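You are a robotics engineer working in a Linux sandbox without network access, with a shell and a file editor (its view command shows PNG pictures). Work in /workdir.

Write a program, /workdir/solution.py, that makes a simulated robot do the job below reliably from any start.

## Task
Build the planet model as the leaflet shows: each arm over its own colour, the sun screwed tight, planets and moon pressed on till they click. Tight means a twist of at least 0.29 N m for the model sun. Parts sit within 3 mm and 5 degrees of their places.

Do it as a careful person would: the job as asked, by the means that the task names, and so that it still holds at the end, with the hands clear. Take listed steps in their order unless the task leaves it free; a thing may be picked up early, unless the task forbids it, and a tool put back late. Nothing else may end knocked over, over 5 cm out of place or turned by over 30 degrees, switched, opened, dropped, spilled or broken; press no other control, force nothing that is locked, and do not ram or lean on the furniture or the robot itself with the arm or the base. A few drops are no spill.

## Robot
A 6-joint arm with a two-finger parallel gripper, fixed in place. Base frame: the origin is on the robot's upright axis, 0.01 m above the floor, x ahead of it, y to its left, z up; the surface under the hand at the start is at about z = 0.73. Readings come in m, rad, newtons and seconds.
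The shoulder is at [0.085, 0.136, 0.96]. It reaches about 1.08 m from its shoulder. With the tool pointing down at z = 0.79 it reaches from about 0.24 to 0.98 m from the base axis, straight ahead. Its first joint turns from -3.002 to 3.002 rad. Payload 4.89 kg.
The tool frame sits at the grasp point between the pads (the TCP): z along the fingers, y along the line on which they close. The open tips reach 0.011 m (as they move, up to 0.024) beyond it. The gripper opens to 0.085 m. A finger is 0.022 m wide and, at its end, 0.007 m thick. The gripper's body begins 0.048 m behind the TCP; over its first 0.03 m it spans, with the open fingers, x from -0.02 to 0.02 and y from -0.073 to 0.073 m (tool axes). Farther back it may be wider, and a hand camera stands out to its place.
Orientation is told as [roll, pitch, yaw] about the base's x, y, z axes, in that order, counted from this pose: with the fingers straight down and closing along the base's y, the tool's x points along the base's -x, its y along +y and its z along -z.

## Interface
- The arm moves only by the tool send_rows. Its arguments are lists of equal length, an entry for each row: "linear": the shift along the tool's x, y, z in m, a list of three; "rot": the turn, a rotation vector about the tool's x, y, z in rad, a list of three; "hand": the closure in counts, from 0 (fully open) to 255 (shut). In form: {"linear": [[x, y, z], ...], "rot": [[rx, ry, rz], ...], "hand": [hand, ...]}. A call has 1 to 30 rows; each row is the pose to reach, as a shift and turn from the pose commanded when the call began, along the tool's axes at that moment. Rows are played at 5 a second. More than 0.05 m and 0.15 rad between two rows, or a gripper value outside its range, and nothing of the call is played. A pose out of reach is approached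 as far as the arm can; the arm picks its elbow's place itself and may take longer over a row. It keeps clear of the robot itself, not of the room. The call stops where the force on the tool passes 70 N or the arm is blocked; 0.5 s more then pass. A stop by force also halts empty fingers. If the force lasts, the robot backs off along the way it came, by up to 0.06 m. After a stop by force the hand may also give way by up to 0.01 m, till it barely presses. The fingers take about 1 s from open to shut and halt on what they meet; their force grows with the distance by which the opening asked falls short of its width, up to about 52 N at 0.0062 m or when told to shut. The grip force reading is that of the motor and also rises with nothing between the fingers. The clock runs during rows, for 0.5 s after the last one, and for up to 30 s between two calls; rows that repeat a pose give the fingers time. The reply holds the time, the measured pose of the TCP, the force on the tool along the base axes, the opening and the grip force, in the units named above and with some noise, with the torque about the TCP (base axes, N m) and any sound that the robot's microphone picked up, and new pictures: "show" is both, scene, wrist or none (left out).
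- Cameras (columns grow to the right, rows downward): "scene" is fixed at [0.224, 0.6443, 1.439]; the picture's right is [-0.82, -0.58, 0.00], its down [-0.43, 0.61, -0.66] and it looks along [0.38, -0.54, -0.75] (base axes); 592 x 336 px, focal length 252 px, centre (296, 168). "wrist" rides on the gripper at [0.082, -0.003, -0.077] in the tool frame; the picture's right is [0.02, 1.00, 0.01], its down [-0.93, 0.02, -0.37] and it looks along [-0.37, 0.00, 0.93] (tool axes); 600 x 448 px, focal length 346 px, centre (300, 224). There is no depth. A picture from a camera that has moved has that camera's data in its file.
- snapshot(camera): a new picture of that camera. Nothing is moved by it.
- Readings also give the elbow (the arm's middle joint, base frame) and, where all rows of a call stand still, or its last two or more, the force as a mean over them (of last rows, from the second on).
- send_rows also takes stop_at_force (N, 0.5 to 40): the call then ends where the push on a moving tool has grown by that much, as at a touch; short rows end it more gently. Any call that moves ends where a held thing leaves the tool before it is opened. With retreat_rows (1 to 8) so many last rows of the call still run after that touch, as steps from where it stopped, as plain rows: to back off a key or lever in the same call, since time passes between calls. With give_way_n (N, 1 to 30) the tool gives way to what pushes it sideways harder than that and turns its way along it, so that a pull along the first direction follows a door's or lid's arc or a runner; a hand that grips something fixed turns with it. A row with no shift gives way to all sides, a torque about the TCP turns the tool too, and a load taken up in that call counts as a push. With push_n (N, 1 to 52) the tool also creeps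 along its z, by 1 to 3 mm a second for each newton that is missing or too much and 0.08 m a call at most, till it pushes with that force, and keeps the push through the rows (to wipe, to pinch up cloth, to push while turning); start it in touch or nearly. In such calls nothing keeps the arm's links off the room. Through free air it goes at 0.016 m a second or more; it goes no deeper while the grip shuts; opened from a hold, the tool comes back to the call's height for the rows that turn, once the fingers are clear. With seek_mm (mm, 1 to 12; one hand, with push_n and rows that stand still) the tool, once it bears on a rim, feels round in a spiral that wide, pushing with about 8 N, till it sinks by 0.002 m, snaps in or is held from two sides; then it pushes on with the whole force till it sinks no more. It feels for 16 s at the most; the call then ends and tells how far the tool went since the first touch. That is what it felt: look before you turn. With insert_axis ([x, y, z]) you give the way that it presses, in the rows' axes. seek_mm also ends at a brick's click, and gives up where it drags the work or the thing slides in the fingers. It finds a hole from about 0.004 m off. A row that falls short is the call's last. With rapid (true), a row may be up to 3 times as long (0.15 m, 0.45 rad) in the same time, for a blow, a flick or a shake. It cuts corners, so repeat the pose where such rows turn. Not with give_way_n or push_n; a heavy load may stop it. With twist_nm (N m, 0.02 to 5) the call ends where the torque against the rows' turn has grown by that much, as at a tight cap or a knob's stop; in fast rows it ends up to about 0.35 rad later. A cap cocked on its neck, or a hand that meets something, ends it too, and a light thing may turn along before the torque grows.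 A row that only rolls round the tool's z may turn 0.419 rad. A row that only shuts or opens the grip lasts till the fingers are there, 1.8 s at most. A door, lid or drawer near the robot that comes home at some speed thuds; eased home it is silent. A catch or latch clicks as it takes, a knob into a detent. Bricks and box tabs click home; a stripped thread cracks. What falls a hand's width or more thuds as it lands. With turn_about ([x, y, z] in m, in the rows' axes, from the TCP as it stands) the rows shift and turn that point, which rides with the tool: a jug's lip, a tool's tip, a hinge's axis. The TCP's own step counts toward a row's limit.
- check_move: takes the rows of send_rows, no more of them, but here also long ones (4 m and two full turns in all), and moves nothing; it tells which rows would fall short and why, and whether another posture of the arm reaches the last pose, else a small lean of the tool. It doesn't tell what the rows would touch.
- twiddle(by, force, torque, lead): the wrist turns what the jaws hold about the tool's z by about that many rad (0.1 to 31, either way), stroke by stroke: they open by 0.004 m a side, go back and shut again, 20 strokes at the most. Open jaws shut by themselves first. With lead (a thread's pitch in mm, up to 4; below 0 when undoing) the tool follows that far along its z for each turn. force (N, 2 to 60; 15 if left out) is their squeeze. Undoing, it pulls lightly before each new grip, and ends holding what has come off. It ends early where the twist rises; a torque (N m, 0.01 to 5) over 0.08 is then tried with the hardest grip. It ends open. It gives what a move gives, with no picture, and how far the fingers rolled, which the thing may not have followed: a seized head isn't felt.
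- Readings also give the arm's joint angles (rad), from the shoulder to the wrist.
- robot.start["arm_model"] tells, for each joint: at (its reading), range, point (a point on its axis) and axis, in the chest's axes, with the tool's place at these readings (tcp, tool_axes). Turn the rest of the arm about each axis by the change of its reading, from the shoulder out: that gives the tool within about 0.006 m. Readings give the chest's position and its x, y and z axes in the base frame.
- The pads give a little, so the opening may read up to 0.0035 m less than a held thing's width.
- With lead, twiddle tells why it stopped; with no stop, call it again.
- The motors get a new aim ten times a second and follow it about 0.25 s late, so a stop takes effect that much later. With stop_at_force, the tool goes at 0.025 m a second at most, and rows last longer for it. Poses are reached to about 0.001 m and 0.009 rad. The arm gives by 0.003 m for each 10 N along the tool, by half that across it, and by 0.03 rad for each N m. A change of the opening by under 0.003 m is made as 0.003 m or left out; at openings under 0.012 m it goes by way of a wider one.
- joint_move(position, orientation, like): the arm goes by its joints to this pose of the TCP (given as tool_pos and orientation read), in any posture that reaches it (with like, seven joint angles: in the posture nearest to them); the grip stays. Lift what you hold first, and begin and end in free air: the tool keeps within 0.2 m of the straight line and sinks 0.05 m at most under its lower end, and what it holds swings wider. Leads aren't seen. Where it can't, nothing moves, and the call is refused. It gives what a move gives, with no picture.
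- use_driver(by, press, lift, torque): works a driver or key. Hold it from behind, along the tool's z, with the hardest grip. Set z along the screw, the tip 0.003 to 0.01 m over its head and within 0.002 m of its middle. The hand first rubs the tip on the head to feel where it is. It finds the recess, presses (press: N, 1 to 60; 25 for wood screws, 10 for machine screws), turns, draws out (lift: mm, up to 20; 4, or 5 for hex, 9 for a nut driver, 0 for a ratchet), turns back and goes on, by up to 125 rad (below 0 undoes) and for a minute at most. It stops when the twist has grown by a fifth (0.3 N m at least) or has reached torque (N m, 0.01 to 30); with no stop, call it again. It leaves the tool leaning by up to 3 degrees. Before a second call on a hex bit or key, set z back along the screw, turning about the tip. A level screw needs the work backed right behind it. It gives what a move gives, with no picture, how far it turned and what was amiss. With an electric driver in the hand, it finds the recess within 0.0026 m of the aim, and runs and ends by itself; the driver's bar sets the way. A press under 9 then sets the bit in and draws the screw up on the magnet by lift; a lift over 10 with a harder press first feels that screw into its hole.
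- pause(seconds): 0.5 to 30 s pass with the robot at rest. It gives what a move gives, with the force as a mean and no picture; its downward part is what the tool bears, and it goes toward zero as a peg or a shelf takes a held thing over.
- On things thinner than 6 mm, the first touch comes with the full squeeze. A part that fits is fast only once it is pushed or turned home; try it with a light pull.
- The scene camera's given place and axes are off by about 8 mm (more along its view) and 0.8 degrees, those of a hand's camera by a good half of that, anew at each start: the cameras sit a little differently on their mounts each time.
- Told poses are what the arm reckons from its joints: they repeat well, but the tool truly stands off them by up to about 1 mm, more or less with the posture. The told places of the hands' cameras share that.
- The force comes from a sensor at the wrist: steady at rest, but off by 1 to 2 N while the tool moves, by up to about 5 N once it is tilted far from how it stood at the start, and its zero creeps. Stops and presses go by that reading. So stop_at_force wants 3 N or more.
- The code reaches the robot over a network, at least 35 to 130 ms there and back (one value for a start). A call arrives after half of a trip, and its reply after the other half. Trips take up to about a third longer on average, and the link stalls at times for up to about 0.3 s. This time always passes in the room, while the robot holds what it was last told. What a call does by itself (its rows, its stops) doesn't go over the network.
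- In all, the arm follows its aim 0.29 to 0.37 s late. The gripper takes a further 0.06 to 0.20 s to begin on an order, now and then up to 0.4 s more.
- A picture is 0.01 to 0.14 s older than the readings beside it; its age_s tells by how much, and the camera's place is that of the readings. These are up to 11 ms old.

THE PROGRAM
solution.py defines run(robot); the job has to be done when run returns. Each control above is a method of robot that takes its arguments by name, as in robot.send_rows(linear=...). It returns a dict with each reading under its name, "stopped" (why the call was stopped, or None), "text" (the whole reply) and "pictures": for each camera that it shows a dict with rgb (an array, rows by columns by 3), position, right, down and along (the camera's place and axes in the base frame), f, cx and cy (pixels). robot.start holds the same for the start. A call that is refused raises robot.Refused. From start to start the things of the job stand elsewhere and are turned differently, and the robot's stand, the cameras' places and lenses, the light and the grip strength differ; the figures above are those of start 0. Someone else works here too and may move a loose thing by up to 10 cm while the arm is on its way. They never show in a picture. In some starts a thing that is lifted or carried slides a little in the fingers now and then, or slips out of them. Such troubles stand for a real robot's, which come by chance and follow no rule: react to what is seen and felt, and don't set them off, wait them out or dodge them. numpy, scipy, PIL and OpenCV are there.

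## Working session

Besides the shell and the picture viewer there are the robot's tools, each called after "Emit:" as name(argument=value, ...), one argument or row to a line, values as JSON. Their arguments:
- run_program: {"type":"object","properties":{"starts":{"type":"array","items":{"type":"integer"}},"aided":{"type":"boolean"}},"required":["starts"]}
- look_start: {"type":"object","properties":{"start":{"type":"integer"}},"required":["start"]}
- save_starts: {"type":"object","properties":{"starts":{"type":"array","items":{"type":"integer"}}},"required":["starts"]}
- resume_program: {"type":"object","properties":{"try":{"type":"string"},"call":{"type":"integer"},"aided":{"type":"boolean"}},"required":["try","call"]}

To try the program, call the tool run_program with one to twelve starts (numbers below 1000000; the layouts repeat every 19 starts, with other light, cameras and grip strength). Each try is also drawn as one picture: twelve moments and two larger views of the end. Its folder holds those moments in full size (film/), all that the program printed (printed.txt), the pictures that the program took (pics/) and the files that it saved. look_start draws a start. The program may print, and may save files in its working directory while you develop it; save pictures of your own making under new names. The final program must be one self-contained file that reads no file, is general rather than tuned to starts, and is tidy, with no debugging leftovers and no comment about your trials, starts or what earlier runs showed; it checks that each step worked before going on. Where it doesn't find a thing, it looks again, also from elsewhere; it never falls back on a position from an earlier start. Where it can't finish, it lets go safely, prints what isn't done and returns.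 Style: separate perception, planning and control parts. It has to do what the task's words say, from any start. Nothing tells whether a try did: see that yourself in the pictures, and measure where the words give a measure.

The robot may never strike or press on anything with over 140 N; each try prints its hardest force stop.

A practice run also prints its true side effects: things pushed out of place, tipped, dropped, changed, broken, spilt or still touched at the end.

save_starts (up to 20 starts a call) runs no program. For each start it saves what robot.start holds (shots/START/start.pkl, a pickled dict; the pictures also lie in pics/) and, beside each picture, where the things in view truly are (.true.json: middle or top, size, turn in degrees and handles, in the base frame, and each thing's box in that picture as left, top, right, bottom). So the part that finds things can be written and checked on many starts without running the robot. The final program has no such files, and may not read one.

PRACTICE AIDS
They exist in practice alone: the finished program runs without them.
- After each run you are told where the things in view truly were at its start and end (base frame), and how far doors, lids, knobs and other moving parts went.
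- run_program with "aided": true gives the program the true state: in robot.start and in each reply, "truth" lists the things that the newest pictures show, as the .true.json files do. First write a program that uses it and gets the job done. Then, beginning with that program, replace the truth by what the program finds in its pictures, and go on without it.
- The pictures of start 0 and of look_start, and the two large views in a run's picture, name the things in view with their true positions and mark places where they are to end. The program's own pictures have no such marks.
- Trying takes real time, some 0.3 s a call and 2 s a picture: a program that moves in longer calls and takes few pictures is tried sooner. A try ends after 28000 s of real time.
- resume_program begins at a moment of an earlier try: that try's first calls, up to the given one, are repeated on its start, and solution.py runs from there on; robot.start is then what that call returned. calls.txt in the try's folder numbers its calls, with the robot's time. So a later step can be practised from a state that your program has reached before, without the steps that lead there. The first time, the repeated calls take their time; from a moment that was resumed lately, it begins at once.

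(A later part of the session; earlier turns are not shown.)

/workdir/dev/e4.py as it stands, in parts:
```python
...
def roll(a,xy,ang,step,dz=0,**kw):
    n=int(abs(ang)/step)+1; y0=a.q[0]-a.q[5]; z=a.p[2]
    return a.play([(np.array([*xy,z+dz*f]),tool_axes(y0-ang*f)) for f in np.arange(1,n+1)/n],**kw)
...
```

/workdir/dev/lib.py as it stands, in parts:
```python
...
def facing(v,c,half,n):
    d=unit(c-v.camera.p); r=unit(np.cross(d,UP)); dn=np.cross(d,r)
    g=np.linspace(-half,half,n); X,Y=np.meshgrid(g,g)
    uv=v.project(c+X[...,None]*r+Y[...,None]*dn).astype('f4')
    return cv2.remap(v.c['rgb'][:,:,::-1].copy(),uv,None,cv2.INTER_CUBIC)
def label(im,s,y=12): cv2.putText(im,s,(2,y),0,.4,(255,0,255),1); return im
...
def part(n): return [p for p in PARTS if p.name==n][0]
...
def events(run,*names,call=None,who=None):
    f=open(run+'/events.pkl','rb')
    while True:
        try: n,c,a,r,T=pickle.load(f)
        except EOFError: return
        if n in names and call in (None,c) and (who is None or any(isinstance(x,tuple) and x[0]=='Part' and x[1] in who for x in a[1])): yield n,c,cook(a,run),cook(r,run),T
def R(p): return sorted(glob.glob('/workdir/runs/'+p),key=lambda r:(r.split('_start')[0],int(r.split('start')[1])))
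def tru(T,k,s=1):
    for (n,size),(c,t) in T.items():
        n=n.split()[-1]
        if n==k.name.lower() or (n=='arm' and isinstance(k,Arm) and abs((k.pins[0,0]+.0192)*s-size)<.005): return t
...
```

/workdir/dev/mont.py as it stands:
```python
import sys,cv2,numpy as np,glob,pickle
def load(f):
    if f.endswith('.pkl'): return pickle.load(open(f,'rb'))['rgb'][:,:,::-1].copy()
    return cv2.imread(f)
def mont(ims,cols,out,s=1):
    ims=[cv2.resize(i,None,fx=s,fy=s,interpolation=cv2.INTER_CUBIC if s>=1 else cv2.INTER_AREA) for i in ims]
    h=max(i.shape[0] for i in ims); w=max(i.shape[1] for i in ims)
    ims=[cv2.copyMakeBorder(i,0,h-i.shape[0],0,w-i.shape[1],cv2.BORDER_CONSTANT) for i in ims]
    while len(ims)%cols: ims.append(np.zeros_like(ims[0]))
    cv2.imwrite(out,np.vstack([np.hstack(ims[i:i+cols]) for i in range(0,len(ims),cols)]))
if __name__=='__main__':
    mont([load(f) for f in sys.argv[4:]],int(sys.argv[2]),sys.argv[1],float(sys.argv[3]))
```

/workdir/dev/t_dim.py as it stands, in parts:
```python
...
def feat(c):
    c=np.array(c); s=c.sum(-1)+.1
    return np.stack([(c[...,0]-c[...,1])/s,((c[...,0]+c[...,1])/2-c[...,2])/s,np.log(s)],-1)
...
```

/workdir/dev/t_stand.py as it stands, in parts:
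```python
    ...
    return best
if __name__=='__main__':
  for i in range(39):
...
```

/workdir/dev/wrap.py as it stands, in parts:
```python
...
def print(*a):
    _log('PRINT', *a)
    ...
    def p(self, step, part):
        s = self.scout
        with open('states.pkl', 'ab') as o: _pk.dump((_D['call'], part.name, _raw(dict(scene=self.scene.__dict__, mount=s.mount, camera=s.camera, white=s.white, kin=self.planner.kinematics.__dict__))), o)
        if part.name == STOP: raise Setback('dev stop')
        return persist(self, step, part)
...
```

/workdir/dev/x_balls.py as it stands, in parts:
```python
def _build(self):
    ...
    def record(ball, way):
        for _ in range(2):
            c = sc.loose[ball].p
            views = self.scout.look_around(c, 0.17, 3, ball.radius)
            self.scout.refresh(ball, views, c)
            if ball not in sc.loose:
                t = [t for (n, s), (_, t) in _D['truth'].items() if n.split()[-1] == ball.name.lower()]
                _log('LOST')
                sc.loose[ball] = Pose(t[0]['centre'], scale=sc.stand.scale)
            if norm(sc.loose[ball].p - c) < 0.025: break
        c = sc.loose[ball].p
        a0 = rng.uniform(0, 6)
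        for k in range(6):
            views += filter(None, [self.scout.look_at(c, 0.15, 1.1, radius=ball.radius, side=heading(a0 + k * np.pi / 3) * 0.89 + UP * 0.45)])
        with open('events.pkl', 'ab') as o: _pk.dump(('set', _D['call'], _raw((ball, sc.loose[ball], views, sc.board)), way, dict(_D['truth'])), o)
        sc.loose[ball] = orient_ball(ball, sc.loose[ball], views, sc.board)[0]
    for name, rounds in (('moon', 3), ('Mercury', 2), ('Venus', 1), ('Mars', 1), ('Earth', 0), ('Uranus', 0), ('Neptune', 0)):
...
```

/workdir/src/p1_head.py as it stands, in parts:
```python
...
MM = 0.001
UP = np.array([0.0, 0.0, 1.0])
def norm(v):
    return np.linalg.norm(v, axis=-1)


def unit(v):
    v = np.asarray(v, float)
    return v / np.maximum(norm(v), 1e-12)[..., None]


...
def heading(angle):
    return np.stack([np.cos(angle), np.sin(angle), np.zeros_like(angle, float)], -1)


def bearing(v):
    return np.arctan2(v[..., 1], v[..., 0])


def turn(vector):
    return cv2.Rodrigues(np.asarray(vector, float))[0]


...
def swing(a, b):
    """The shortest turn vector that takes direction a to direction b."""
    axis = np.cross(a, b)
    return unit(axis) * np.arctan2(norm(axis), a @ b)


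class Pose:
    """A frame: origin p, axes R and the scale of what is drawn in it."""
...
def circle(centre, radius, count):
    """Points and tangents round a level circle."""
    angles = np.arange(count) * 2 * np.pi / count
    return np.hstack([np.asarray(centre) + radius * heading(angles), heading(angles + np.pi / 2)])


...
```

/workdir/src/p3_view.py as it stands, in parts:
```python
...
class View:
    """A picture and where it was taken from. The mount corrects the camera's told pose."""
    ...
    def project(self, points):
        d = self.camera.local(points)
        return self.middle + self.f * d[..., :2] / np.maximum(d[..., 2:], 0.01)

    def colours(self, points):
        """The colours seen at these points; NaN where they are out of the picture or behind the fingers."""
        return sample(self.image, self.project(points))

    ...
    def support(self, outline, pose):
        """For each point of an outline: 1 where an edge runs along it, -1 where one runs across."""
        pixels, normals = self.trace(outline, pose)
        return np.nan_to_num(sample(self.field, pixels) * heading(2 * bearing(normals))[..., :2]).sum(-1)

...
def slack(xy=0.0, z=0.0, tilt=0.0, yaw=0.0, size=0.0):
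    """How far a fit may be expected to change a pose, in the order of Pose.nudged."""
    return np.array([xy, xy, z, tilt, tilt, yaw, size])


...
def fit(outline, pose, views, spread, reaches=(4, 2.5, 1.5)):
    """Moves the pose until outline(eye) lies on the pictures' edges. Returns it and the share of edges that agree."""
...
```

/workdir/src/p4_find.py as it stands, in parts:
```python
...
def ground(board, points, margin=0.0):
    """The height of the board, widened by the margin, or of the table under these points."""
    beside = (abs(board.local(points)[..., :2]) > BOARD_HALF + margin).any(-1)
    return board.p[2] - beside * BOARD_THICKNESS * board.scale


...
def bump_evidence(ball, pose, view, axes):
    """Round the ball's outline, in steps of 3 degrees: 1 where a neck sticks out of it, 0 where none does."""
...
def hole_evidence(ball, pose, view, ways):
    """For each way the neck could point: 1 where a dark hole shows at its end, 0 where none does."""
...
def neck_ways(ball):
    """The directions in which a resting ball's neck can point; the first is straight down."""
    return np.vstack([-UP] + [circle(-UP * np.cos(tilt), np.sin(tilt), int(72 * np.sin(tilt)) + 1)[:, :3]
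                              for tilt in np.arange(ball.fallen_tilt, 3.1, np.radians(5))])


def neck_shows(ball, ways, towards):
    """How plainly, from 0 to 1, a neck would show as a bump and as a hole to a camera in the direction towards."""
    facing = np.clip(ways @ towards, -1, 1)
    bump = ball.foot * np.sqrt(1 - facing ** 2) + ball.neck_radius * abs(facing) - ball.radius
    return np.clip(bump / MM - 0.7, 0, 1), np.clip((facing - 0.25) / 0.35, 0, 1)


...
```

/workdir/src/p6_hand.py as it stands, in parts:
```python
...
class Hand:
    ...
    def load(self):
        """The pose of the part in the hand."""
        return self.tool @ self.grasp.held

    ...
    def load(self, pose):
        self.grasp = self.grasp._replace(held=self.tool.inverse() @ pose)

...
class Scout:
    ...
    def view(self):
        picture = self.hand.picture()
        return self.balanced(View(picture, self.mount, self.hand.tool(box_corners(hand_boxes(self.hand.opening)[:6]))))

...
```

Emit:
run_program(
  starts=[3,4,11,12,13,16,17,7],
  aided=true,
)

```text
start 3: the program ran to its end; ended at 840 s after 342 calls; force stops 0; side effects: none; picture: runs/024_start3/film.png
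truly, at the start (base frame, m): planet stand middle [0.604, 0.197, 0.82], turned 144.0 degrees; planet arm middle [0.796, 0.544, 0.759], turned 97.0 degrees; planet arm middle [0.676, 0.546, 0.759], turned -83.0 degrees; planet arm middle [0.749, 0.525, 0.759], turned -71.0 degrees; planet arm middle [0.624, 0.549, 0.759], turned -80.0 degrees; planet arm middle [0.581, 0.514, 0.759], turned 96.0 degrees; planet arm middle [0.581, -0.068, 0.759], turned 1.0 degrees; planet arm middle [0.475, 0.557, 0.756], turned 128.0 degrees; planet arm middle [0.735, 0.041, 0.759], turned -65.0 degrees; brass sleeve middle [0.6, 0.401, 0.753], turned 113.0 degrees; planet neptune middle [0.886, -0.198, 0.758], turned -109.0 degrees; planet uranus middle [0.715, -0.218, 0.758], turned 4.0 degrees; planet saturn middle [0.721, -0.122, 0.761], turned -157.0 degrees; planet jupiter middle [0.582, 0.048, 0.764], turned -126.0 degrees; planet mars middle [0.651, -0.125, 0.754], turned -87.0 degrees; planet venus middle [0.844, -0.056, 0.756], turned 176.0 degrees
truly, at the end (base frame, m): planet stand middle [0.604, 0.197, 0.82], turned 144.0 degrees; planet arm middle [0.796, 0.544, 0.759], turned 97.0 degrees; planet arm middle [0.676, 0.546, 0.759], turned -83.0 degrees; planet arm middle [0.749, 0.525, 0.759], turned -71.0 degrees; planet arm middle [0.624, 0.549, 0.759], turned -80.0 degrees; planet arm middle [0.581, 0.514, 0.759], turned 96.0 degrees; planet arm middle [0.581, -0.068, 0.759], turned 1.0 degrees; planet arm middle [0.475, 0.557, 0.755], turned 128.0 degrees; planet arm middle [0.735, 0.041, 0.759], turned -65.0 degrees; brass sleeve middle [0.6, 0.401, 0.753], turned 113.0 degrees; planet neptune middle [0.886, -0.198, 0.758], turned -109.0 degrees; planet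 uranus middle [0.715, -0.218, 0.758], turned 4.0 degrees; planet saturn middle [0.721, -0.122, 0.761], turned -157.0 degrees; planet jupiter middle [0.582, 0.048, 0.764], turned -126.0 degrees; planet mars middle [0.673, 0.05, 0.753], turned -66.0 degrees; planet earth middle [0.892, 0.196, 0.747], turned 133.0 degrees

start 4: the program ran to its end; ended at 831 s after 331 calls; force stops 0; side effects: none; picture: runs/024_start4/film.png
truly, at the start (base frame, m): planet stand middle [0.657, -0.242, 0.824], turned -148.0 degrees; planet arm middle [0.965, -0.096, 0.762], turned 47.0 degrees; planet arm middle [1.049, -0.126, 0.762], turned 59.0 degrees; planet arm middle [1.011, -0.111, 0.762], turned 49.0 degrees; planet arm middle [0.937, -0.046, 0.762], turned 47.0 degrees; planet arm middle [0.902, 0.051, 0.762], turned 152.0 degrees; planet arm middle [0.502, -0.439, 0.762], turned -97.0 degrees; planet arm middle [0.837, 0.025, 0.762], turned -174.0 degrees; planet arm middle [0.483, -0.325, 0.762], turned -166.0 degrees; brass sleeve middle [0.834, -0.115, 0.757], turned -43.0 degrees; planet uranus middle [0.36, -0.662, 0.752], turned 133.0 degrees; planet saturn middle [0.541, -0.587, 0.764], turned -32.0 degrees; planet jupiter middle [0.629, -0.433, 0.767], turned 8.0 degrees; model moon middle [0.877, -0.362, 0.756], turned 26.0 degrees; model sun middle [0.494, -0.63, 0.771], turned -25.0 degrees
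truly, at the end (base frame, m): planet stand middle [0.657, -0.242, 0.824], turned -148.0 degrees; planet arm middle [0.965, -0.096, 0.762], turned 47.0 degrees; planet arm middle [1.049, -0.126, 0.762], turned 59.0 degrees; planet arm middle [1.011, -0.111, 0.762], turned 49.0 degrees; planet arm middle [0.937, -0.046, 0.762], turned 47.0 degrees; planet arm middle [0.902, 0.051, 0.762], turned 152.0 degrees; planet arm middle [0.502, -0.439, 0.762], turned -97.0 degrees; planet arm middle [0.837, 0.025, 0.762], turned -174.0 degrees; planet arm middle [0.483, -0.325, 0.762], turned -166.0 degrees; brass sleeve middle [0.834, -0.115, 0.757], turned -43.0 degrees; planet uranus middle [0.36, -0.662, 0.752], turned 133.0 degrees; planet saturn middle [0.541, -0.587, 0.764], turned -32.0 degrees; planet jupiter middle [0.629, -0.433, 0.767], turned 8.0 degrees; planet mars middle [0.471, -0.435, 0.757], turned 54.0 degrees; planet venus middle [0.585, -0.506, 0.759], turned -6.0 degrees; planet mercury middle [0.423, -0.503, 0.757], turned -40.0 degrees

start 11: the program ran to its end; ended at 809 s after 335 calls; force stops 0; side effects: none; picture: runs/024_start11/film.png
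truly, at the start (base frame, m): planet stand middle [0.667, 0.239, 0.815], turned -42.0 degrees; planet arm middle [0.826, 0.572, 0.755], turned -72.0 degrees; planet arm middle [0.698, 0.529, 0.755], turned 86.0 degrees; planet arm middle [0.756, 0.541, 0.755], turned 87.0 degrees; planet arm middle [0.646, 0.522, 0.755], turned 93.0 degrees; planet arm middle [0.576, 0.521, 0.755], turned -93.0 degrees; planet arm middle [0.611, -0.026, 0.755], turned -144.0 degrees; planet arm middle [0.466, 0.538, 0.746], turned 88.0 degrees; planet arm middle [0.549, 0.032, 0.755], turned 106.0 degrees; brass sleeve middle [0.515, 0.362, 0.749], turned 163.0 degrees; planet uranus middle [0.738, -0.178, 0.754], turned -50.0 degrees; planet saturn middle [0.591, -0.117, 0.757], turned 111.0 degrees; planet jupiter middle [0.641, 0.082, 0.759], turned -2.0 degrees; planet earth middle [0.826, 0.331, 0.752], turned 97.0 degrees; model moon middle [0.844, 0.219, 0.748], turned -35.0 degrees; model sun middle [0.623, -0.18, 0.763], turned 71.0 degrees
truly, at the end (base frame, m): planet stand middle [0.667, 0.239, 0.815], turned -42.0 degrees; planet arm middle [0.826, 0.572, 0.755], turned -72.0 degrees; planet arm middle [0.698, 0.529, 0.755], turned 86.0 degrees; planet arm middle [0.756, 0.541, 0.755], turned 87.0 degrees; planet arm middle [0.646, 0.522, 0.755], turned 93.0 degrees; planet arm middle [0.576, 0.521, 0.755], turned -93.0 degrees; planet arm middle [0.682, -0.055, 0.755], turned -138.0 degrees; planet arm middle [0.466, 0.538, 0.746], turned 88.0 degrees; planet arm middle [0.549, 0.032, 0.755], turned 106.0 degrees; planet uranus middle [0.738, -0.178, 0.754], turned -50.0 degrees; planet saturn middle [0.591, -0.117, 0.757], turned 111.0 degrees; planet jupiter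 middle [0.641, 0.082, 0.759], turned -2.0 degrees; planet venus middle [0.802, 0.04, 0.751], turned 77.0 degrees; planet mercury middle [0.777, -0.038, 0.749], turned -102.0 degrees; model moon middle [0.79, 0.186, 0.748], turned -35.0 degrees; model sun middle [0.623, -0.18, 0.763], turned 71.0 degrees

start 12: the program ran to its end; ended at 847 s after 351 calls; force stops 0; side effects: none; picture: runs/024_start12/film.png
truly, at the start (base frame, m): planet stand middle [0.744, 0.237, 0.829], turned -84.0 degrees; planet arm middle [0.777, 0.546, 0.769], turned 94.0 degrees; planet arm middle [0.899, 0.54, 0.769], turned -88.0 degrees; planet arm middle [0.838, 0.534, 0.769], turned 98.0 degrees; planet arm middle [0.725, 0.563, 0.769], turned 87.0 degrees; planet arm middle [0.642, 0.62, 0.769], turned -3.0 degrees; planet arm middle [0.578, 0.157, 0.769], turned 120.0 degrees; planet arm middle [0.651, 0.525, 0.769], turned -59.0 degrees; planet arm middle [0.693, 0.098, 0.769], turned -115.0 degrees; brass sleeve middle [0.721, 0.428, 0.764], turned 45.0 degrees; planet neptune middle [0.859, -0.079, 0.768], turned 160.0 degrees; planet uranus middle [0.64, -0.166, 0.768], turned -14.0 degrees; planet saturn middle [0.768, -0.163, 0.771], turned -129.0 degrees; planet jupiter middle [0.608, 0.309, 0.774], turned -155.0 degrees; planet earth middle [0.905, -0.15, 0.758], turned 180.0 degrees; planet venus middle [0.706, -0.172, 0.766], turned 134.0 degrees
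truly, at the end (base frame, m): planet stand middle [0.744, 0.237, 0.829], turned -84.0 degrees; planet arm middle [0.777, 0.546, 0.769], turned 94.0 degrees; planet arm middle [0.899, 0.54, 0.769], turned -88.0 degrees; planet arm middle [0.838, 0.534, 0.769], turned 98.0 degrees; planet arm middle [0.725, 0.563, 0.769], turned 87.0 degrees; planet arm middle [0.642, 0.62, 0.769], turned -3.0 degrees; planet arm middle [0.578, 0.157, 0.769], turned 120.0 degrees; planet arm middle [0.651, 0.525, 0.769], turned -59.0 degrees; planet arm middle [0.693, 0.098, 0.769], turned -115.0 degrees; planet neptune middle [0.859, -0.079, 0.768], turned 160.0 degrees; planet uranus middle [0.64, -0.166, 0.768], turned -14.0 degrees; planet saturn middle [0.768, -0.163, 0.771], turned -129.0 degrees; planet jupiter middle [0.608, 0.309, 0.774], turned -155.0 degrees; planet mars middle [0.741, -0.082, 0.763], turned 128.0 degrees; planet earth middle [0.905, -0.15, 0.758], turned 180.0 degrees; planet venus middle [0.623, -0.098, 0.765], turned 136.0 degrees

start 13: the program ran to its end; ended at 1206 s after 494 calls; force stops 0; side effects: none; picture: runs/024_start13/film.png
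truly, at the start (base frame, m): planet stand middle [0.661, 0.143, 0.82], turned 85.0 degrees; planet arm middle [0.834, 0.38, 0.761], turned 73.0 degrees; planet arm middle [0.964, 0.381, 0.761], turned 82.0 degrees; planet arm middle [0.901, 0.383, 0.761], turned 74.0 degrees; planet arm middle [0.8, 0.399, 0.761], turned -102.0 degrees; planet arm middle [0.746, 0.401, 0.761], turned 92.0 degrees; planet arm middle [0.802, -0.032, 0.761], turned -3.0 degrees; planet arm middle [0.661, 0.408, 0.761], turned -104.0 degrees; planet arm middle [0.614, -0.027, 0.761], turned 62.0 degrees; brass sleeve middle [0.681, 0.29, 0.756], turned -43.0 degrees; planet neptune middle [0.605, -0.234, 0.76], turned -126.0 degrees; planet uranus middle [0.824, -0.279, 0.76], turned -103.0 degrees; planet saturn middle [0.844, -0.348, 0.754], turned 163.0 degrees; planet jupiter middle [0.604, -0.123, 0.766], turned 150.0 degrees; planet mars middle [0.777, -0.356, 0.748], turned 73.0 degrees; planet venus middle [0.791, -0.225, 0.758], turned -166.0 degrees
truly, at the end (base frame, m): planet stand middle [0.661, 0.143, 0.82], turned 85.0 degrees; planet arm middle [0.834, 0.38, 0.761], turned 73.0 degrees; planet arm middle [0.964, 0.381, 0.761], turned 82.0 degrees; planet arm middle [0.901, 0.383, 0.761], turned 74.0 degrees; planet arm middle [0.8, 0.399, 0.761], turned -102.0 degrees; planet arm middle [0.746, 0.401, 0.761], turned 92.0 degrees; planet arm middle [0.802, -0.032, 0.761], turned -3.0 degrees; planet arm middle [0.661, 0.408, 0.761], turned -104.0 degrees; planet arm middle [0.614, -0.027, 0.761], turned 62.0 degrees; brass sleeve middle [0.681, 0.29, 0.756], turned -43.0 degrees; planet neptune middle [0.605, -0.234, 0.76], turned -126.0 degrees; planet saturn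 middle [0.844, -0.348, 0.754], turned 163.0 degrees; planet jupiter middle [0.604, -0.123, 0.766], turned 150.0 degrees; planet mars middle [0.767, -0.221, 0.755], turned -1.0 degrees; planet venus middle [0.699, -0.212, 0.758], turned -168.0 degrees; planet mercury middle [0.662, -0.125, 0.755], turned -4.0 degrees

start 16: the program ran to its end; ended at 990 s after 417 calls; force stops 0; side effects: none; picture: runs/024_start16/film.png
truly, at the start (base frame, m): planet stand middle [0.678, 0.185, 0.824], turned 178.0 degrees; planet arm middle [0.75, 0.46, 0.763], turned -81.0 degrees; planet arm middle [0.869, 0.445, 0.763], turned -100.0 degrees; planet arm middle [0.8, 0.449, 0.763], turned 88.0 degrees; planet arm middle [0.676, 0.477, 0.763], turned 98.0 degrees; planet arm middle [0.623, 0.433, 0.763], turned 76.0 degrees; planet arm middle [0.559, -0.113, 0.763], turned -66.0 degrees; planet arm middle [0.545, 0.44, 0.763], turned 61.0 degrees; planet arm middle [0.65, 0.016, 0.763], turned 161.0 degrees; brass sleeve middle [0.496, 0.046, 0.749], turned 180.0 degrees; planet neptune middle [0.829, -0.18, 0.762], turned 112.0 degrees; planet uranus middle [0.642, -0.268, 0.762], turned -163.0 degrees; planet saturn middle [0.736, -0.169, 0.773], turned -129.0 degrees; planet jupiter middle [0.528, 0.109, 0.768], turned -114.0 degrees; planet earth middle [0.866, -0.058, 0.752], turned -29.0 degrees; planet venus middle [0.595, -0.233, 0.76], turned -154.0 degrees
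truly, at the end (base frame, m): planet stand middle [0.678, 0.185, 0.824], turned 178.0 degrees; planet arm middle [0.75, 0.46, 0.763], turned -81.0 degrees; planet arm middle [0.869, 0.445, 0.763], turned -100.0 degrees; planet arm middle [0.8, 0.449, 0.763], turned 88.0 degrees; planet arm middle [0.676, 0.477, 0.763], turned 98.0 degrees; planet arm middle [0.623, 0.433, 0.763], turned 76.0 degrees; planet arm middle [0.621, -0.099, 0.763], turned -61.0 degrees; planet arm middle [0.545, 0.44, 0.763], turned 61.0 degrees; planet arm middle [0.65, 0.016, 0.763], turned 161.0 degrees; brass sleeve middle [0.496, 0.046, 0.749], turned 180.0 degrees; planet neptune middle [0.829, -0.18, 0.762], turned 112.0 degrees; planet uranus middle [0.642, -0.268, 0.762], turned -163.0 degrees; planet saturn middle [0.736, -0.169, 0.773], turned -129.0 degrees; planet jupiter middle [0.528, 0.109, 0.768], turned -114.0 degrees; planet mars middle [0.628, -0.209, 0.758], turned -4.0 degrees; planet earth middle [0.866, -0.058, 0.752], turned -29.0 degrees

start 17: the program ran to its end; ended at 9 s after 5 calls; force stops 0; side effects: none; picture: runs/024_start17/film.png
truly, at the start (base frame, m): planet stand middle [0.774, 0.202, 0.83], turned -82.0 degrees; planet arm middle [0.894, 0.522, 0.768], turned 99.0 degrees; planet arm middle [0.843, 0.529, 0.768], turned 93.0 degrees; planet arm middle [0.796, 0.513, 0.768], turned 88.0 degrees; planet arm middle [0.745, 0.514, 0.768], turned -99.0 degrees; planet arm middle [0.679, 0.542, 0.768], turned -115.0 degrees; planet arm middle [0.684, 0.034, 0.768], turned -44.0 degrees; planet arm middle [0.605, 0.59, 0.768], turned -85.0 degrees; planet arm middle [0.616, 0.147, 0.768], turned -82.0 degrees; brass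 sleeve middle [0.651, 0.304, 0.762], turned -3.0 degrees; planet neptune middle [0.703, -0.084, 0.767], turned 35.0 degrees; planet uranus middle [0.63, -0.208, 0.767], turned -8.0 degrees; planet saturn middle [0.711, -0.22, 0.77], turned -147.0 degrees; planet jupiter middle [0.553, 0.113, 0.764], turned -178.0 degrees; planet venus middle [0.764, -0.085, 0.765], turned 18.0 degrees; planet mercury middle [0.579, -0.224, 0.763], turned -101.0 degrees
truly, at the end (base frame, m): planet stand middle [0.774, 0.202, 0.83], turned -82.0 degrees; planet arm middle [0.894, 0.522, 0.768], turned 99.0 degrees; planet arm middle [0.843, 0.529, 0.768], turned 93.0 degrees; planet arm middle [0.796, 0.513, 0.768], turned 88.0 degrees; planet arm middle [0.745, 0.514, 0.768], turned -99.0 degrees; planet arm middle [0.679, 0.542, 0.768], turned -115.0 degrees; planet arm middle [0.684, 0.034, 0.768], turned -44.0 degrees; planet arm middle [0.616, 0.147, 0.768], turned -82.0 degrees; brass sleeve middle [0.651, 0.304, 0.762], turned -3.0 degrees; planet neptune middle [0.703, -0.084, 0.767], turned 35.0 degrees; planet uranus middle [0.63, -0.208, 0.767], turned -8.0 degrees; planet saturn middle [0.711, -0.22, 0.77], turned -147.0 degrees; planet jupiter middle [0.553, 0.113, 0.764], turned -178.0 degrees; planet mars middle [0.718, -0.158, 0.763], turned -14.0 degrees; planet earth middle [0.809, 0.017, 0.765], turned 114.0 degrees; planet venus middle [0.764, -0.085, 0.765], turned 18.0 degrees

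start 7: the program ran to its end; ended at 1017 s after 385 calls; force stops 0; side effects: none; picture: runs/024_start7/film.png
truly, at the start (base frame, m): planet stand middle [0.605, 0.225, 0.821], turned 126.0 degrees; planet arm middle [0.872, 0.542, 0.761], turned -111.0 degrees; planet arm middle [0.758, 0.517, 0.764], turned -81.0 degrees; planet arm middle [0.709, 0.476, 0.764], turned -81.0 degrees; planet arm middle [0.653, 0.509, 0.764], turned -83.0 degrees; planet arm middle [0.605, 0.51, 0.764], turned 95.0 degrees; planet arm middle [0.623, -0.06, 0.764], turned -57.0 degrees; planet arm middle [0.548, 0.553, 0.764], turned 28.0 degrees; planet arm middle [0.553, 0.005, 0.764], turned 89.0 degrees; brass sleeve middle [0.538, 0.38, 0.759], turned 62.0 degrees; planet neptune middle [0.797, -0.096, 0.762], turned -41.0 degrees; planet uranus middle [0.714, -0.241, 0.755], turned 12.0 degrees; planet saturn middle [0.839, -0.217, 0.757], turned -47.0 degrees; planet jupiter middle [0.595, 0.054, 0.768], turned -126.0 degrees; planet mars middle [0.622, -0.239, 0.751], turned -46.0 degrees; planet earth middle [0.809, 0.272, 0.761], turned -133.0 degrees
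truly, at the end (base frame, m): planet stand middle [0.605, 0.225, 0.821], turned 126.0 degrees; planet arm middle [0.605, 0.51, 0.764], turned 95.0 degrees; planet arm middle [0.623, -0.06, 0.764], turned -57.0 degrees; planet arm middle [0.548, 0.553, 0.764], turned 28.0 degrees; planet arm middle [0.553, 0.005, 0.764], turned 89.0 degrees; brass sleeve middle [0.538, 0.38, 0.759], turned 62.0 degrees; planet neptune middle [0.797, -0.096, 0.762], turned -41.0 degrees; planet uranus middle [0.714, -0.241, 0.755], turned 12.0 degrees; planet saturn middle [0.839, -0.217, 0.757], turned -47.0 degrees; planet jupiter middle [0.595, 0.054, 0.768], turned -126.0 degrees; planet mars middle [0.604, -0.143, 0.758], turned 16.0 degrees; planet earth middle [0.809, 0.272, 0.761], turned -133.0 degrees; planet venus middle [0.794, 0.042, 0.76], turned -65.0 degrees; planet mercury middle [0.702, 0.056, 0.758], turned 22.0 degrees; model moon middle [0.789, 0.112, 0.757], turned -104.0 degrees; model sun middle [0.675, -0.131, 0.772], turned -115.0 degrees
```

```bash
cd /workdir; cut -c1-220 runs/024_start17/log.txt; grep -H "PRINT\|LOST\|NOT FOUND\|NOCONFIRM\|Error" runs/024_*/log.txt | cut -c10-150; ls runs/024_start17/pics
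```

```text
   1    2.2     . 2 255  [0.3378, 0.4869, 1.0881] [0.0, 0.0, 0.0] F [0.1, 0.1, 0.2] T 0.0 w 0.0  
   1    2.2 route ( <337.8 486.9 1088.1 y180.0 t180.0> <818.6 226.2 1079.2 y-165.6 t159.9> 0 []) -> (<760.8 210.2 1079.2 y-165.6 t159.9> <818.6 226.2 1079.2 y-165.6 t159.9>)  
   2    5.5     . 12 255  [0.7606, 0.2095, 1.0788] [0.002, 0.349, 0.249] F [-0.7, 0.8, 1.4] T 0.07 w 0.0  
   3    6.4     . 2 255  [0.7754, 0.2141, 1.0781] [0.0, 0.346, 0.251] F [-0.4, 0.3, 1.6] T 0.06 w 0.0  ['out of reach, approached as far as the arm can: row 1 (row 1: joint 3 at its end (1 is at the shoulder); short by 0
   3    6.4 PRINT Stopped: the arm stopped on its way
   3    6.4 route ( <775.4 214.1 1078.1 y-165.6 t160.2> <530.2 146.4 1075.0 y-166.1 t180.0> 0 []) -> (<756.1 208.8 1078.1 y-165.6 t160.2> <530.2 146.4 1075.0 y-166.1 t180.0>)  
   4    7.4     . 1 255  [0.7558, 0.2085, 1.0788] [0.0, 0.347, 0.25] F [0.4, 0.6, 1.6] T 0.06 w 0.0  
   5    9.4     . 6 255  [0.5297, 0.1466, 1.074] [0.002, -0.004, 0.243] F [0.5, -0.4, 0.9] T 0.0 w 0.0  
   5    9.4 PRINT Not fitted: blue arm, teal arm, brown arm, orange arm, red arm, green arm, yellow arm, grey arm, sleeve, sun, Jupiter, Saturn, Uranus, Neptune, moon, Mercury, Venus, Earth, Mars.
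start11/log.txt:  82  212.2 PRINT moon there is no clear way to its place
start11/log.txt: 261  643.0 PRINT Mars it slipped out of the fingers
start11/log.txt: 335  809.2 PRINT Not fitted: blue arm, teal arm, brown arm, orange arm, red arm, green arm, yellow arm, grey arm, sleeve, su
start12/log.txt: 144  346.2 PRINT moon there is no clear way to its place
start12/log.txt: 181  450.4 PRINT Mercury there is no clear way to its place
start12/log.txt: 351  846.7 PRINT Not fitted: blue arm, teal arm, brown arm, orange arm, red arm, green arm, yellow arm, grey arm, sleeve, su
start13/log.txt: 375  914.2 PRINT Venus there is no clear way to its place
start13/log.txt: 494 1205.5 PRINT Not fitted: blue arm, teal arm, brown arm, orange arm, red arm, green arm, yellow arm, grey arm, sleeve, su
start16/log.txt: 266  634.6 PRINT Mercury there is no clear way to its place
start16/log.txt: 350  830.0 PRINT Mars there is no clear way to its place
start16/log.txt: 417  990.4 PRINT Not fitted: blue arm, teal arm, brown arm, orange arm, red arm, green arm, yellow arm, grey arm, sleeve, su
start17/log.txt:   3    6.4 PRINT Stopped: the arm stopped on its way
start17/log.txt:   5    9.4 PRINT Not fitted: blue arm, teal arm, brown arm, orange arm, red arm, green arm, yellow arm, grey arm, sleeve, su
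start3/log.txt: 221  558.6 PRINT Venus it slipped out of the fingers
start3/log.txt: 342  839.7 PRINT Not fitted: blue arm, teal arm, brown arm, orange arm, red arm, green arm, yellow arm, grey arm, sleeve, sun
start4/log.txt:  79  218.1 PRINT moon there is no clear way to its place
start4/log.txt: 206  540.8 PRINT Venus there is no clear way to its place
start4/log.txt: 331  831.4 PRINT Not fitted: blue arm, teal arm, brown arm, orange arm, red arm, green arm, yellow arm, grey arm, sleeve, sun
start7/log.txt: 385 1016.7 PRINT Not fitted: blue arm, teal arm, brown arm, orange arm, red arm, green arm, yellow arm, grey arm, sleeve, sun
000_scene.json
000_scene.png
000_wrist.json
000_wrist.png
```

```bash
cd /workdir/dev; cat > mkset.py <<'E'
# crops of every recorded ball, saved small
from lib import *
out=[]
def small(v,p):
    u=np.round(v.project(p)).astype(int); h=70; x,y=np.clip(u-h,0,[600-2*h,448-2*h])
    w=copy(v); w.image=v.image[y:y+2*h,x:x+2*h].copy(); w.field=v.field[y:y+2*h,x:x+2*h].copy(); w.middle=v.middle-[x,y]; w.c=dict(rgb=v.c['rgb'][y:y+2*h,x:x+2*h].copy())
    d=dict(w.__dict__); d['camera']=w.camera.__dict__; del d['told']; return d
for run in R('02[0-9]_*')+R('03*'):
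    if not os.path.exists(run+'/events.pkl') or not os.path.exists(run+'/pics'): continue
    E=list(events(run,'set' if '024_' in run else 'orient_ball')); last=None
    for i,(n,c,(k,P,V,b),_,T) in enumerate(E):
        if n!='set' and i+1<len(E) and E[i+1][2][2][0].call==V[0].call: continue
        t=tru(T,k); key=t and (tuple(t['centre']),t['tilt'])
        if not t or key==last or norm(np.array(t['centre'])-P.p)>.005: continue
        last=key
        out.append((run[14:].replace('_start','s'),c,k.name,P.__dict__,[small(v,P.p) for v in V],b.__dict__,t))
pickle.dump(out,open('/workdir/tmp/balls.pkl','wb')); print(len(out))
E
cat >> lib.py <<'E'
def balls():
    for run,c,n,P,V,b,t in pickle.load(open('/workdir/tmp/balls.pkl','rb')):
        W=[]
        for d in V:
            v=View.__new__(View); v.__dict__.update(d); v.camera=Pose(**d['camera']); W.append(v)
        yield run,c,part(n),Pose(**P),W,Pose(**b),t
E
python mkset.py; python - <<'E'
from lib import *
ims=[]; import collections
S=collections.defaultdict(list)
for run,c,k,P,V,b,t in balls():
    S[k.name].append((t['tilt'],round((P.p[2]-ground(b,P.p))/P.scale*1000,1)))
    if run.startswith('024') and k.name=='moon':
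        for j in range(9):
            ims.append(label(facing(V[j],P.p,.015,120),'%s e%.0f t%d'%(run[3:],np.degrees(np.arcsin(unit(V[j].camera.p-P.p)[2])),t['tilt'])) if j<len(V) else np.zeros((120,120,3),'u1'))
for n,v in S.items(): print(n,' '.join('%d:%.1f'%x for x in sorted(v)))
mont(ims[:99],9,'/workdir/tmp/m.png')
E
```

```text
129
Jupiter 0:19.1 0:19.2 0:19.3 0:19.3 0:19.4 0:19.5 0:19.5 0:19.6 0:19.6 0:19.7 0:19.8
sun 0:21.5 0:21.5 0:21.7 0:21.8 0:21.9
Uranus 0:13.4 0:13.6 0:13.7 0:13.8 0:13.9 0:13.9 0:14.0 0:14.0 0:14.1 0:14.1 0:14.1 0:14.2 0:14.3 47:12.6 49:12.5 49:12.8 90:12.0 90:12.1
Neptune 0:13.2 0:13.4 0:13.4 0:13.4 0:13.5 0:13.6 0:13.6 0:13.7 0:13.8 0:13.9 0:14.0 0:14.0 0:20.7 50:12.3 153:11.8
moon 0:7.2 0:7.3 0:7.3 0:7.4 0:7.4 0:7.4 0:7.6 0:7.7 0:7.8 0:7.8 0:7.9 0:8.2 0:8.3 67:5.8 67:6.7 67:6.7 68:6.4 68:6.5 68:6.7 68:6.7 68:7.1 68:7.1 122:6.5 122:6.6 122:7.0 122:7.3 153:6.9
Earth 0:11.5 0:12.0 0:12.0 0:12.1 0:12.2 0:12.2 0:12.3 0:12.4 0:12.6 0:12.7 0:14.5
Mars 0:9.6 0:9.7 0:9.8 0:9.8 0:9.9 0:9.9 0:10.0 0:10.0 0:10.2 60:8.5 60:8.6 60:8.6 60:8.7 60:8.7
Venus 0:11.0 0:11.0 0:11.1 0:11.2 0:11.3 0:11.4 0:11.4 0:11.5 54:9.9 54:10.0 55:9.4 72:10.6
Mercury 0:8.6 0:9.1 0:9.1 0:9.2 0:9.2 0:9.2 0:9.5 62:7.4 62:7.4 62:7.6 62:8.0 62:8.1 62:8.2 96:8.0 122:7.8 122:7.9
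```

View /workdir/tmp/m.png

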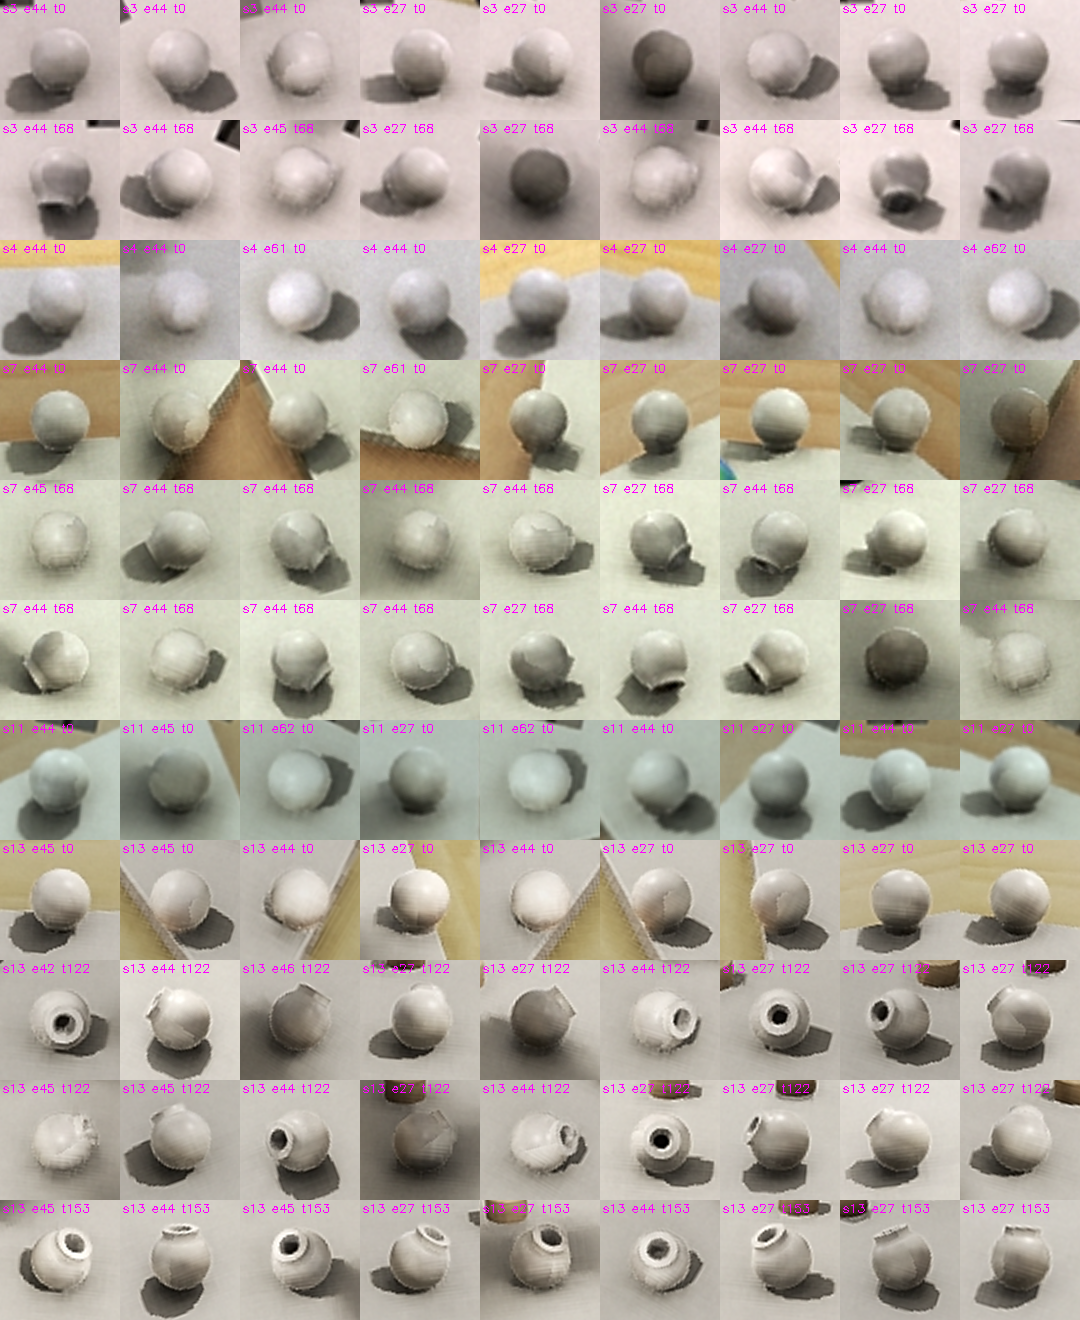

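```bash
cd /workdir/dev; cat > feat.py <<'E'
from lib import *
FT={'moon':67.5,'Mercury':62,'Mars':60,'Venus':54,'Earth':57,'Uranus':48,'Neptune':50,'Jupiter':40,'sun':30}
part('moon').foot=8.1*MM; part('moon').radius=7.7*MM
for n,t in FT.items(): part(n).fallen_tilt=np.radians(t)
def feats(ball,pose,view,ways):
    t=unit(view.camera.p-pose.p)
    pose,_=fit(ball.outline,Pose(pose.p,scale=pose.scale),[view],slack(MM,MM),(2,1.5))
    facing=ways@t; flat=lambda q:q-(q@t)[...,None]*t
    u=unit(np.cross(ways,t)+1e-9); v=np.cross(ways,u)
    c=heading((np.arange(16)+.5)*np.pi/8)[:,:2]
    n=c@np.stack([u,v],1); tan=np.cross(ways[:,None],n); out=unit(np.cross(tan,t))*np.sign(facing)[:,None,None]
    L=lambda q:np.log(view.colours(pose(q))+.03)
    F={}
    rim=ball.foot*ways[:,None]+ball.neck_radius*n
    rho=norm(flat(rim))-ball.radius
    vis=((facing[:,None]>0)|(n@t>0))
    ln=norm(flat(tan))
    wo=vis*np.clip(rho/MM-.4,0,1)*ln; wi=vis*(rim@t>0)*np.clip(-rho/MM-.4,0,1)*ln
    sup=view.support(np.concatenate([rim,tan],-1),pose)
    e=np.nan_to_num(norm(L(rim+.5*MM*out)-L(rim-.5*MM*out)))
    e2=np.nan_to_num(np.minimum(norm(L(rim+1.5*MM*out)-L(rim+.5*MM*out)),norm(L(rim-1.5*MM*out)-L(rim-.5*MM*out))))
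    for k,w in (('o',wo),('i',wi)):
        F['n'+k]=w.sum(1)/4; F['sup'+k]=(w*sup).sum(1)/4; F['e'+k]=(w*np.tanh(e/.3)*sup).sum(1)/4; F['pk'+k]=(w*(e-e2)/(e+e2+.06)).sum(1)/4
        F['s3'+k]=(w*sup.clip(0)**4).sum(1)/4
    r=unit(flat(rim)); sil=r*ball.radius
    F['silsup']=(wo*view.support(np.concatenate([sil,np.cross(t,r)],-1),pose)).sum(1)/4
    F['sile']=(wo*np.tanh(np.nan_to_num(norm(L(sil+.5*MM*r)-L(sil-.5*MM*r)))/.3)).sum(1)/4
    own,mid,far=L(sil-1*MM*r),L((sil+flat(rim))/2),L(flat(rim)+1*MM*r)
    a,b=norm(mid-far),norm(mid-own); F['sim']=(wo*np.nan_to_num((a-b)/(a+b+.1))).sum(1)/4
    ti=lambda x:x-x.mean(-1,keepdims=True)
    a,b=norm(ti(mid-far)),norm(ti(mid-own)); F['simt']=(wo*np.nan_to_num((a-b)/(a+b+.06))).sum(1)/4
    F['far']=(wo*np.tanh(np.nan_to_num(norm(ti(mid-far)))/.15)).sum(1)/4
    h=np.clip((facing-.15)/.4,0,1); F['nh']=h
    hole=ball.foot*ways[:,None]+2.1*MM*n
    F['hsup']=h*(ln*view.support(np.concatenate([hole,tan],-1),pose)).sum(1)/ln.sum(1)
    d=np.nan_to_num(L(ball.foot*ways[:,None]+3.3*MM*n).mean(-1)-L(ball.foot*ways[:,None]+1.0*MM*n).mean(-1))
    F['hmean']=h*np.tanh(d/.3).mean(1); F['hmin']=h*np.tanh(np.minimum(d,np.roll(d,8,1))/.3).mean(1)
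    F['hold']=h*np.tanh(hole_evidence(ball,pose,view,ways).clip(0))
    axes=turn(swing(UP,t)); sb=neck_shows(ball,ways,t)[0]; F['nb']=sb
    F['bold']=sb*np.tanh(np.interp(bearing(ways@axes),np.radians(np.arange(0,360,3)),bump_evidence(ball,pose,view,axes),period=2*np.pi).clip(0))
    return F
if __name__=='__main__':
    D=[]; ims=[]
    for run,c,k,P,V,b,t in balls():
        ways=neck_ways(k); P=fit(k.outline,P,V,slack(.003,.003))[0]
        F=[feats(k,P,v,ways) for v in V]; names=list(F[0]); X=np.array([[f[n] for n in names] for f in F]).transpose(0,2,1).astype('f4')
        g=lambda n:X[...,names.index(n)].sum(0)
        s=g('supo')+g('supi')-.3*g('no')-.3*g('ni')+g('sim')+2*g('hmin')-.4*g('nh')
        tl=np.degrees(np.arccos(-ways[:,2])); y=0 if t['tilt']<5 else np.argmax(s-100*(abs(tl-t['tilt'])>3.1))
        hs=[(fit(k.outline,P,[V[i] for i in np.random.default_rng(j).permutation(len(V))[:4]],slack(.003,.003))[0].p[2]-ground(b,P.p))/P.scale for j in range(4)]
        D.append((run,c,k.name,ways,X,y,np.array([unit(v.camera.p-P.p) for v in V]),np.array(hs),k.foot,k.radius))
        if y:
            for v in sorted(V,key=lambda v:-unit(v.camera.p-P.p)@ways[y])[:2]:
                half=k.radius*1.6; im=facing(v,P.p,half,100); d=unit(P.p-v.camera.p); r=unit(np.cross(d,UP)); q=ways[y]*k.foot
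                cv2.circle(im,(int(50+q@r/half*50),int(50+q@np.cross(d,r)/half*50)),2,(255,0,255),-1); ims.append(im)
    pickle.dump((names,D),open('/workdir/tmp/feat.pkl','wb')); mont(ims,12,'/workdir/tmp/m.png')
E
time python feat.py
```

```text
real	0m46.210s
user	0m43.963s
sys	0m1.930s
```

View /workdir/tmp/m.png

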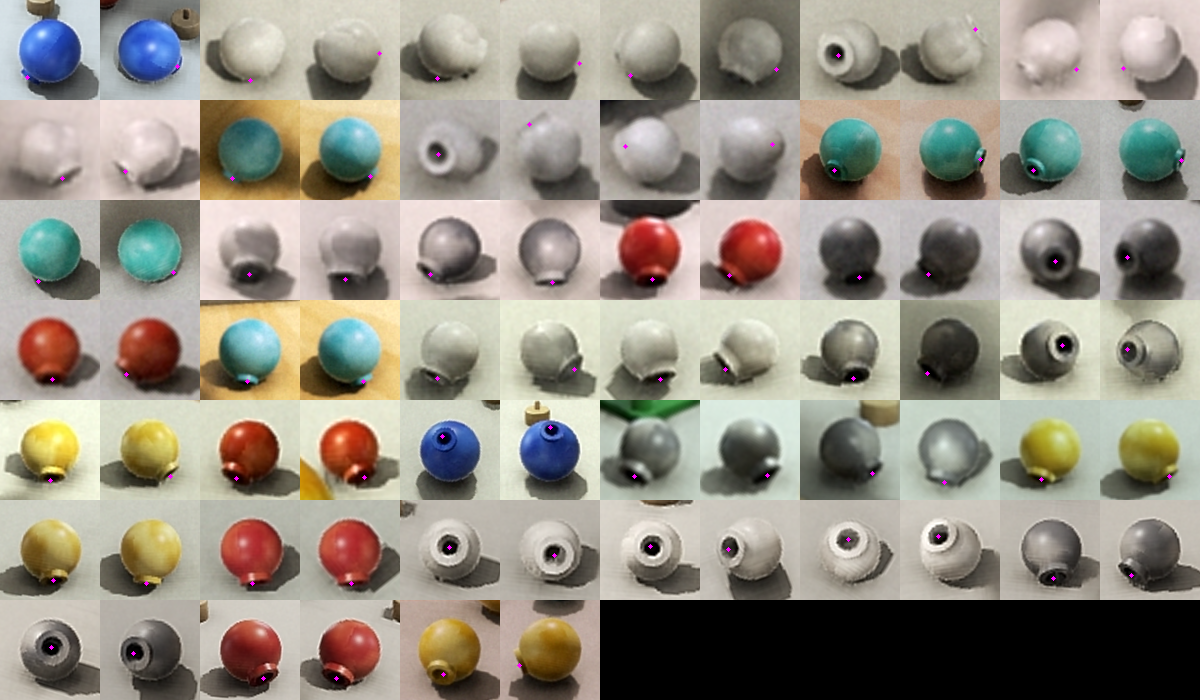

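```bash
cd /workdir/dev; cat > train.py <<'E'
import pickle,numpy as np,sys
from scipy.optimize import minimize
from scipy.special import logsumexp
np.set_printoptions(precision=2,suppress=True,linewidth=200)
names,D=pickle.load(open('/workdir/tmp/feat.pkl','rb'))
rng=np.random.default_rng(0)
def subsets(T,n,m):
    out=set()
    for _ in range(m):
        low=np.where(T[:,2]<.6,0,.25); s=[np.argmin(low+rng.uniform(0,.5,len(T)))]
        while len(s)<min(n,len(T)):
            ap=np.min([np.linalg.norm(T-T[i],axis=1) for i in s],0); c=3*np.maximum(1.15-ap,0)+low+rng.uniform(0,.3,len(T)); c[s]=99; s.append(np.argmin(c))
        out.add(tuple(sorted(s)))
    return out
def make(n,m):
    S=[]
    for run,c,k,ways,X,y,T,hs,foot,rad in D:
        if y and not run.startswith('024') and k=='moon': continue
        for j,s in enumerate(subsets(T,n,m*(2 if y else 1))):
            ex=np.zeros((len(ways),3),'f4'); ex[0,0]=1; ex[0,1]=np.clip((hs[j%4]-(foot+rad)/2+.0005)*(foot-rad)*1e6,-1,1); ex[ways[:,2]==ways[1,2],2]=1
            S.append((np.hstack([X[list(s)].sum(0),ex]),ways@ways[y]>np.cos(.17),ways,y,(run,c,k)))
    return S
N=names+['up','height','ring']; S=make(3,3)
def train(cols,w0=None):
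    A=[(x[:,cols].astype('f8'),g) for x,g,*_ in S]
    def f(w):
        L=.1*w@w; G=.2*w
        for x,g in A:
            s=x@w; p=np.exp(s-s.max()); z=p.sum(); q=np.exp(s[g]-s[g].max()); L+=np.log(z)+s.max()-np.log(q.sum())-s[g].max(); G=G+p@x/z-q@x[g]/q.sum()
        return L,G
    r=minimize(f,np.zeros(len(cols)) if w0 is None else w0,jac=True,method='L-BFGS-B',options=dict(maxiter=25)); return r.fun,r.x
def test(cols,w,n):
    bad=[];ms=[]
    for x,g,ways,y,id in make(n,6):
        s=x[:,cols]@w; b=s.argmax(); m=s[b]-s[ways@ways[b]<np.cos(.5)].max(); e=np.degrees(np.arccos(min(ways[b]@ways[y],1))); ms.append(m)
        if e>18: bad.append('%s/%s:%s%s e%d m%.1f'%(id[0][3:],id[2],'UF'[y>0 and 1 or 0],'UF'[b>0 and 1 or 0],e,m))
    print(n,'views',len(ms),'margins',np.percentile(ms,[5,10,25,50]),len(bad),bad[:12])
if __name__=='__main__':
    cols=[N.index(n) for n in ['up','height','ring']+sys.argv[2:]]; L,w=train(cols)
    for _ in range(int(sys.argv[1])):
        res=sorted(((*train(cols+[j],np.append(w,0)),j) for j in range(len(N)) if j not in cols),key=lambda r:r[0])
        print([(N[j],round(L,1)) for L,_,j in res[:4]]); L,w,j=res[0]; cols.append(j)
    print(round(L,1),dict(zip([N[c] for c in cols],w.round(2).tolist()))); test(cols,w,3); test(cols,w,5)
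E
time python train.py 6 nh no; python train.py 0 nh nb hold bold
```

```text
[('eo', np.float64(150.8)), ('hold', np.float64(159.1)), ('s3o', np.float64(179.4)), ('sim', np.float64(182.2))]
[('hold', np.float64(88.2)), ('hmin', np.float64(94.1)), ('hmean', np.float64(97.3)), ('hsup', np.float64(101.6))]
[('silsup', np.float64(67.8)), ('simt', np.float64(74.6)), ('pko', np.float64(76.0)), ('sim', np.float64(78.6))]
[('s3i', np.float64(60.9)), ('ei', np.float64(61.1)), ('supi', np.float64(61.5)), ('hsup', np.float64(62.5))]
[('ni', np.float64(56.7)), ('pko', np.float64(58.4)), ('hsup', np.float64(58.5)), ('simt', np.float64(58.8))]
[('pki', np.float64(54.1)), ('hmin', np.float64(54.3)), ('pko', np.float64(54.3)), ('ei', np.float64(54.5))]
54.1 {'up': 4.76, 'height': 7.3, 'ring': 1.56, 'nh': -0.92, 'no': -1.03, 'eo': 4.47, 'hold': 5.25, 'silsup': -2.29, 's3i': 4.92, 'ni': -3.1, 'pki': 2.86}
3 views 330 margins [2.27 3.26 5.52 9.05] 9 ['s14/Uranus:FU e48 m0.6', 's3/moon:FF e29 m0.7', 's4/Mercury:FU e62 m2.2', 's4/Mercury:FU e62 m1.6', 's4/Mercury:FU e96 m2.4', 's4/Uranus:FF e83 m1.0', 's7/moon:FF e54 m1.1', 's7/moon:FU e67 m0.2', 's7/moon:FU e67 m1.1']
5 views 300 margins [ 3.13  4.46  8.28 11.45] 4 ['s14/Uranus:FU e48 m0.6', 's4/Mercury:FU e62 m0.5', 's4/Mercury:FU e62 m3.9', 's7/moon:FU e67 m0.8']
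130.0 {'up': 6.1, 'height': 6.55, 'ring': 2.51, 'nh': -3.58, 'nb': -0.94, 'hold': 10.32, 'bold': 3.76}
3 views 330 margins [1.04 2.18 5.16 8.76] 17 ['s14/Uranus:FF e94 m1.0', 's3/Mercury:FF e29 m1.3', 's3/Mercury:FF e29 m0.1', 's4/Mercury:FF e29 m0.6', 's4/Mars:FF e100 m0.1', 's7/moon:FF e96 m1.2', 's7/moon:FU e67 m0.2', 's7/moon:FU e67 m0.6', 's7/moon:FU e67 m0.3', 's7/moon:FU e67 m1.1', 's11/Mercury:FF e39 m2.2', 's11/Mercury:FU e62 m0.2']
5 views 300 margins [ 1.07  2.18  6.07 10.17] 17 ['s14/Uranus:FF e94 m1.0', 's3/Mercury:FF e29 m2.5', 's3/Mercury:FF e29 m1.4', 's7/moon:FU e67 m0.5', 's7/moon:FF e97 m1.8', 's7/moon:FF e97 m1.6', 's7/moon:FU e67 m0.3', 's7/moon:FF e97 m1.9', 's7/moon:FF e96 m1.4', 's7/moon:FU e67 m1.1', 's11/Mercury:FF e39 m1.7', 's11/Mercury:FF e47 m0.5']
real	0m22.205s
user	0m42.423s
sys	0m0.828s
```

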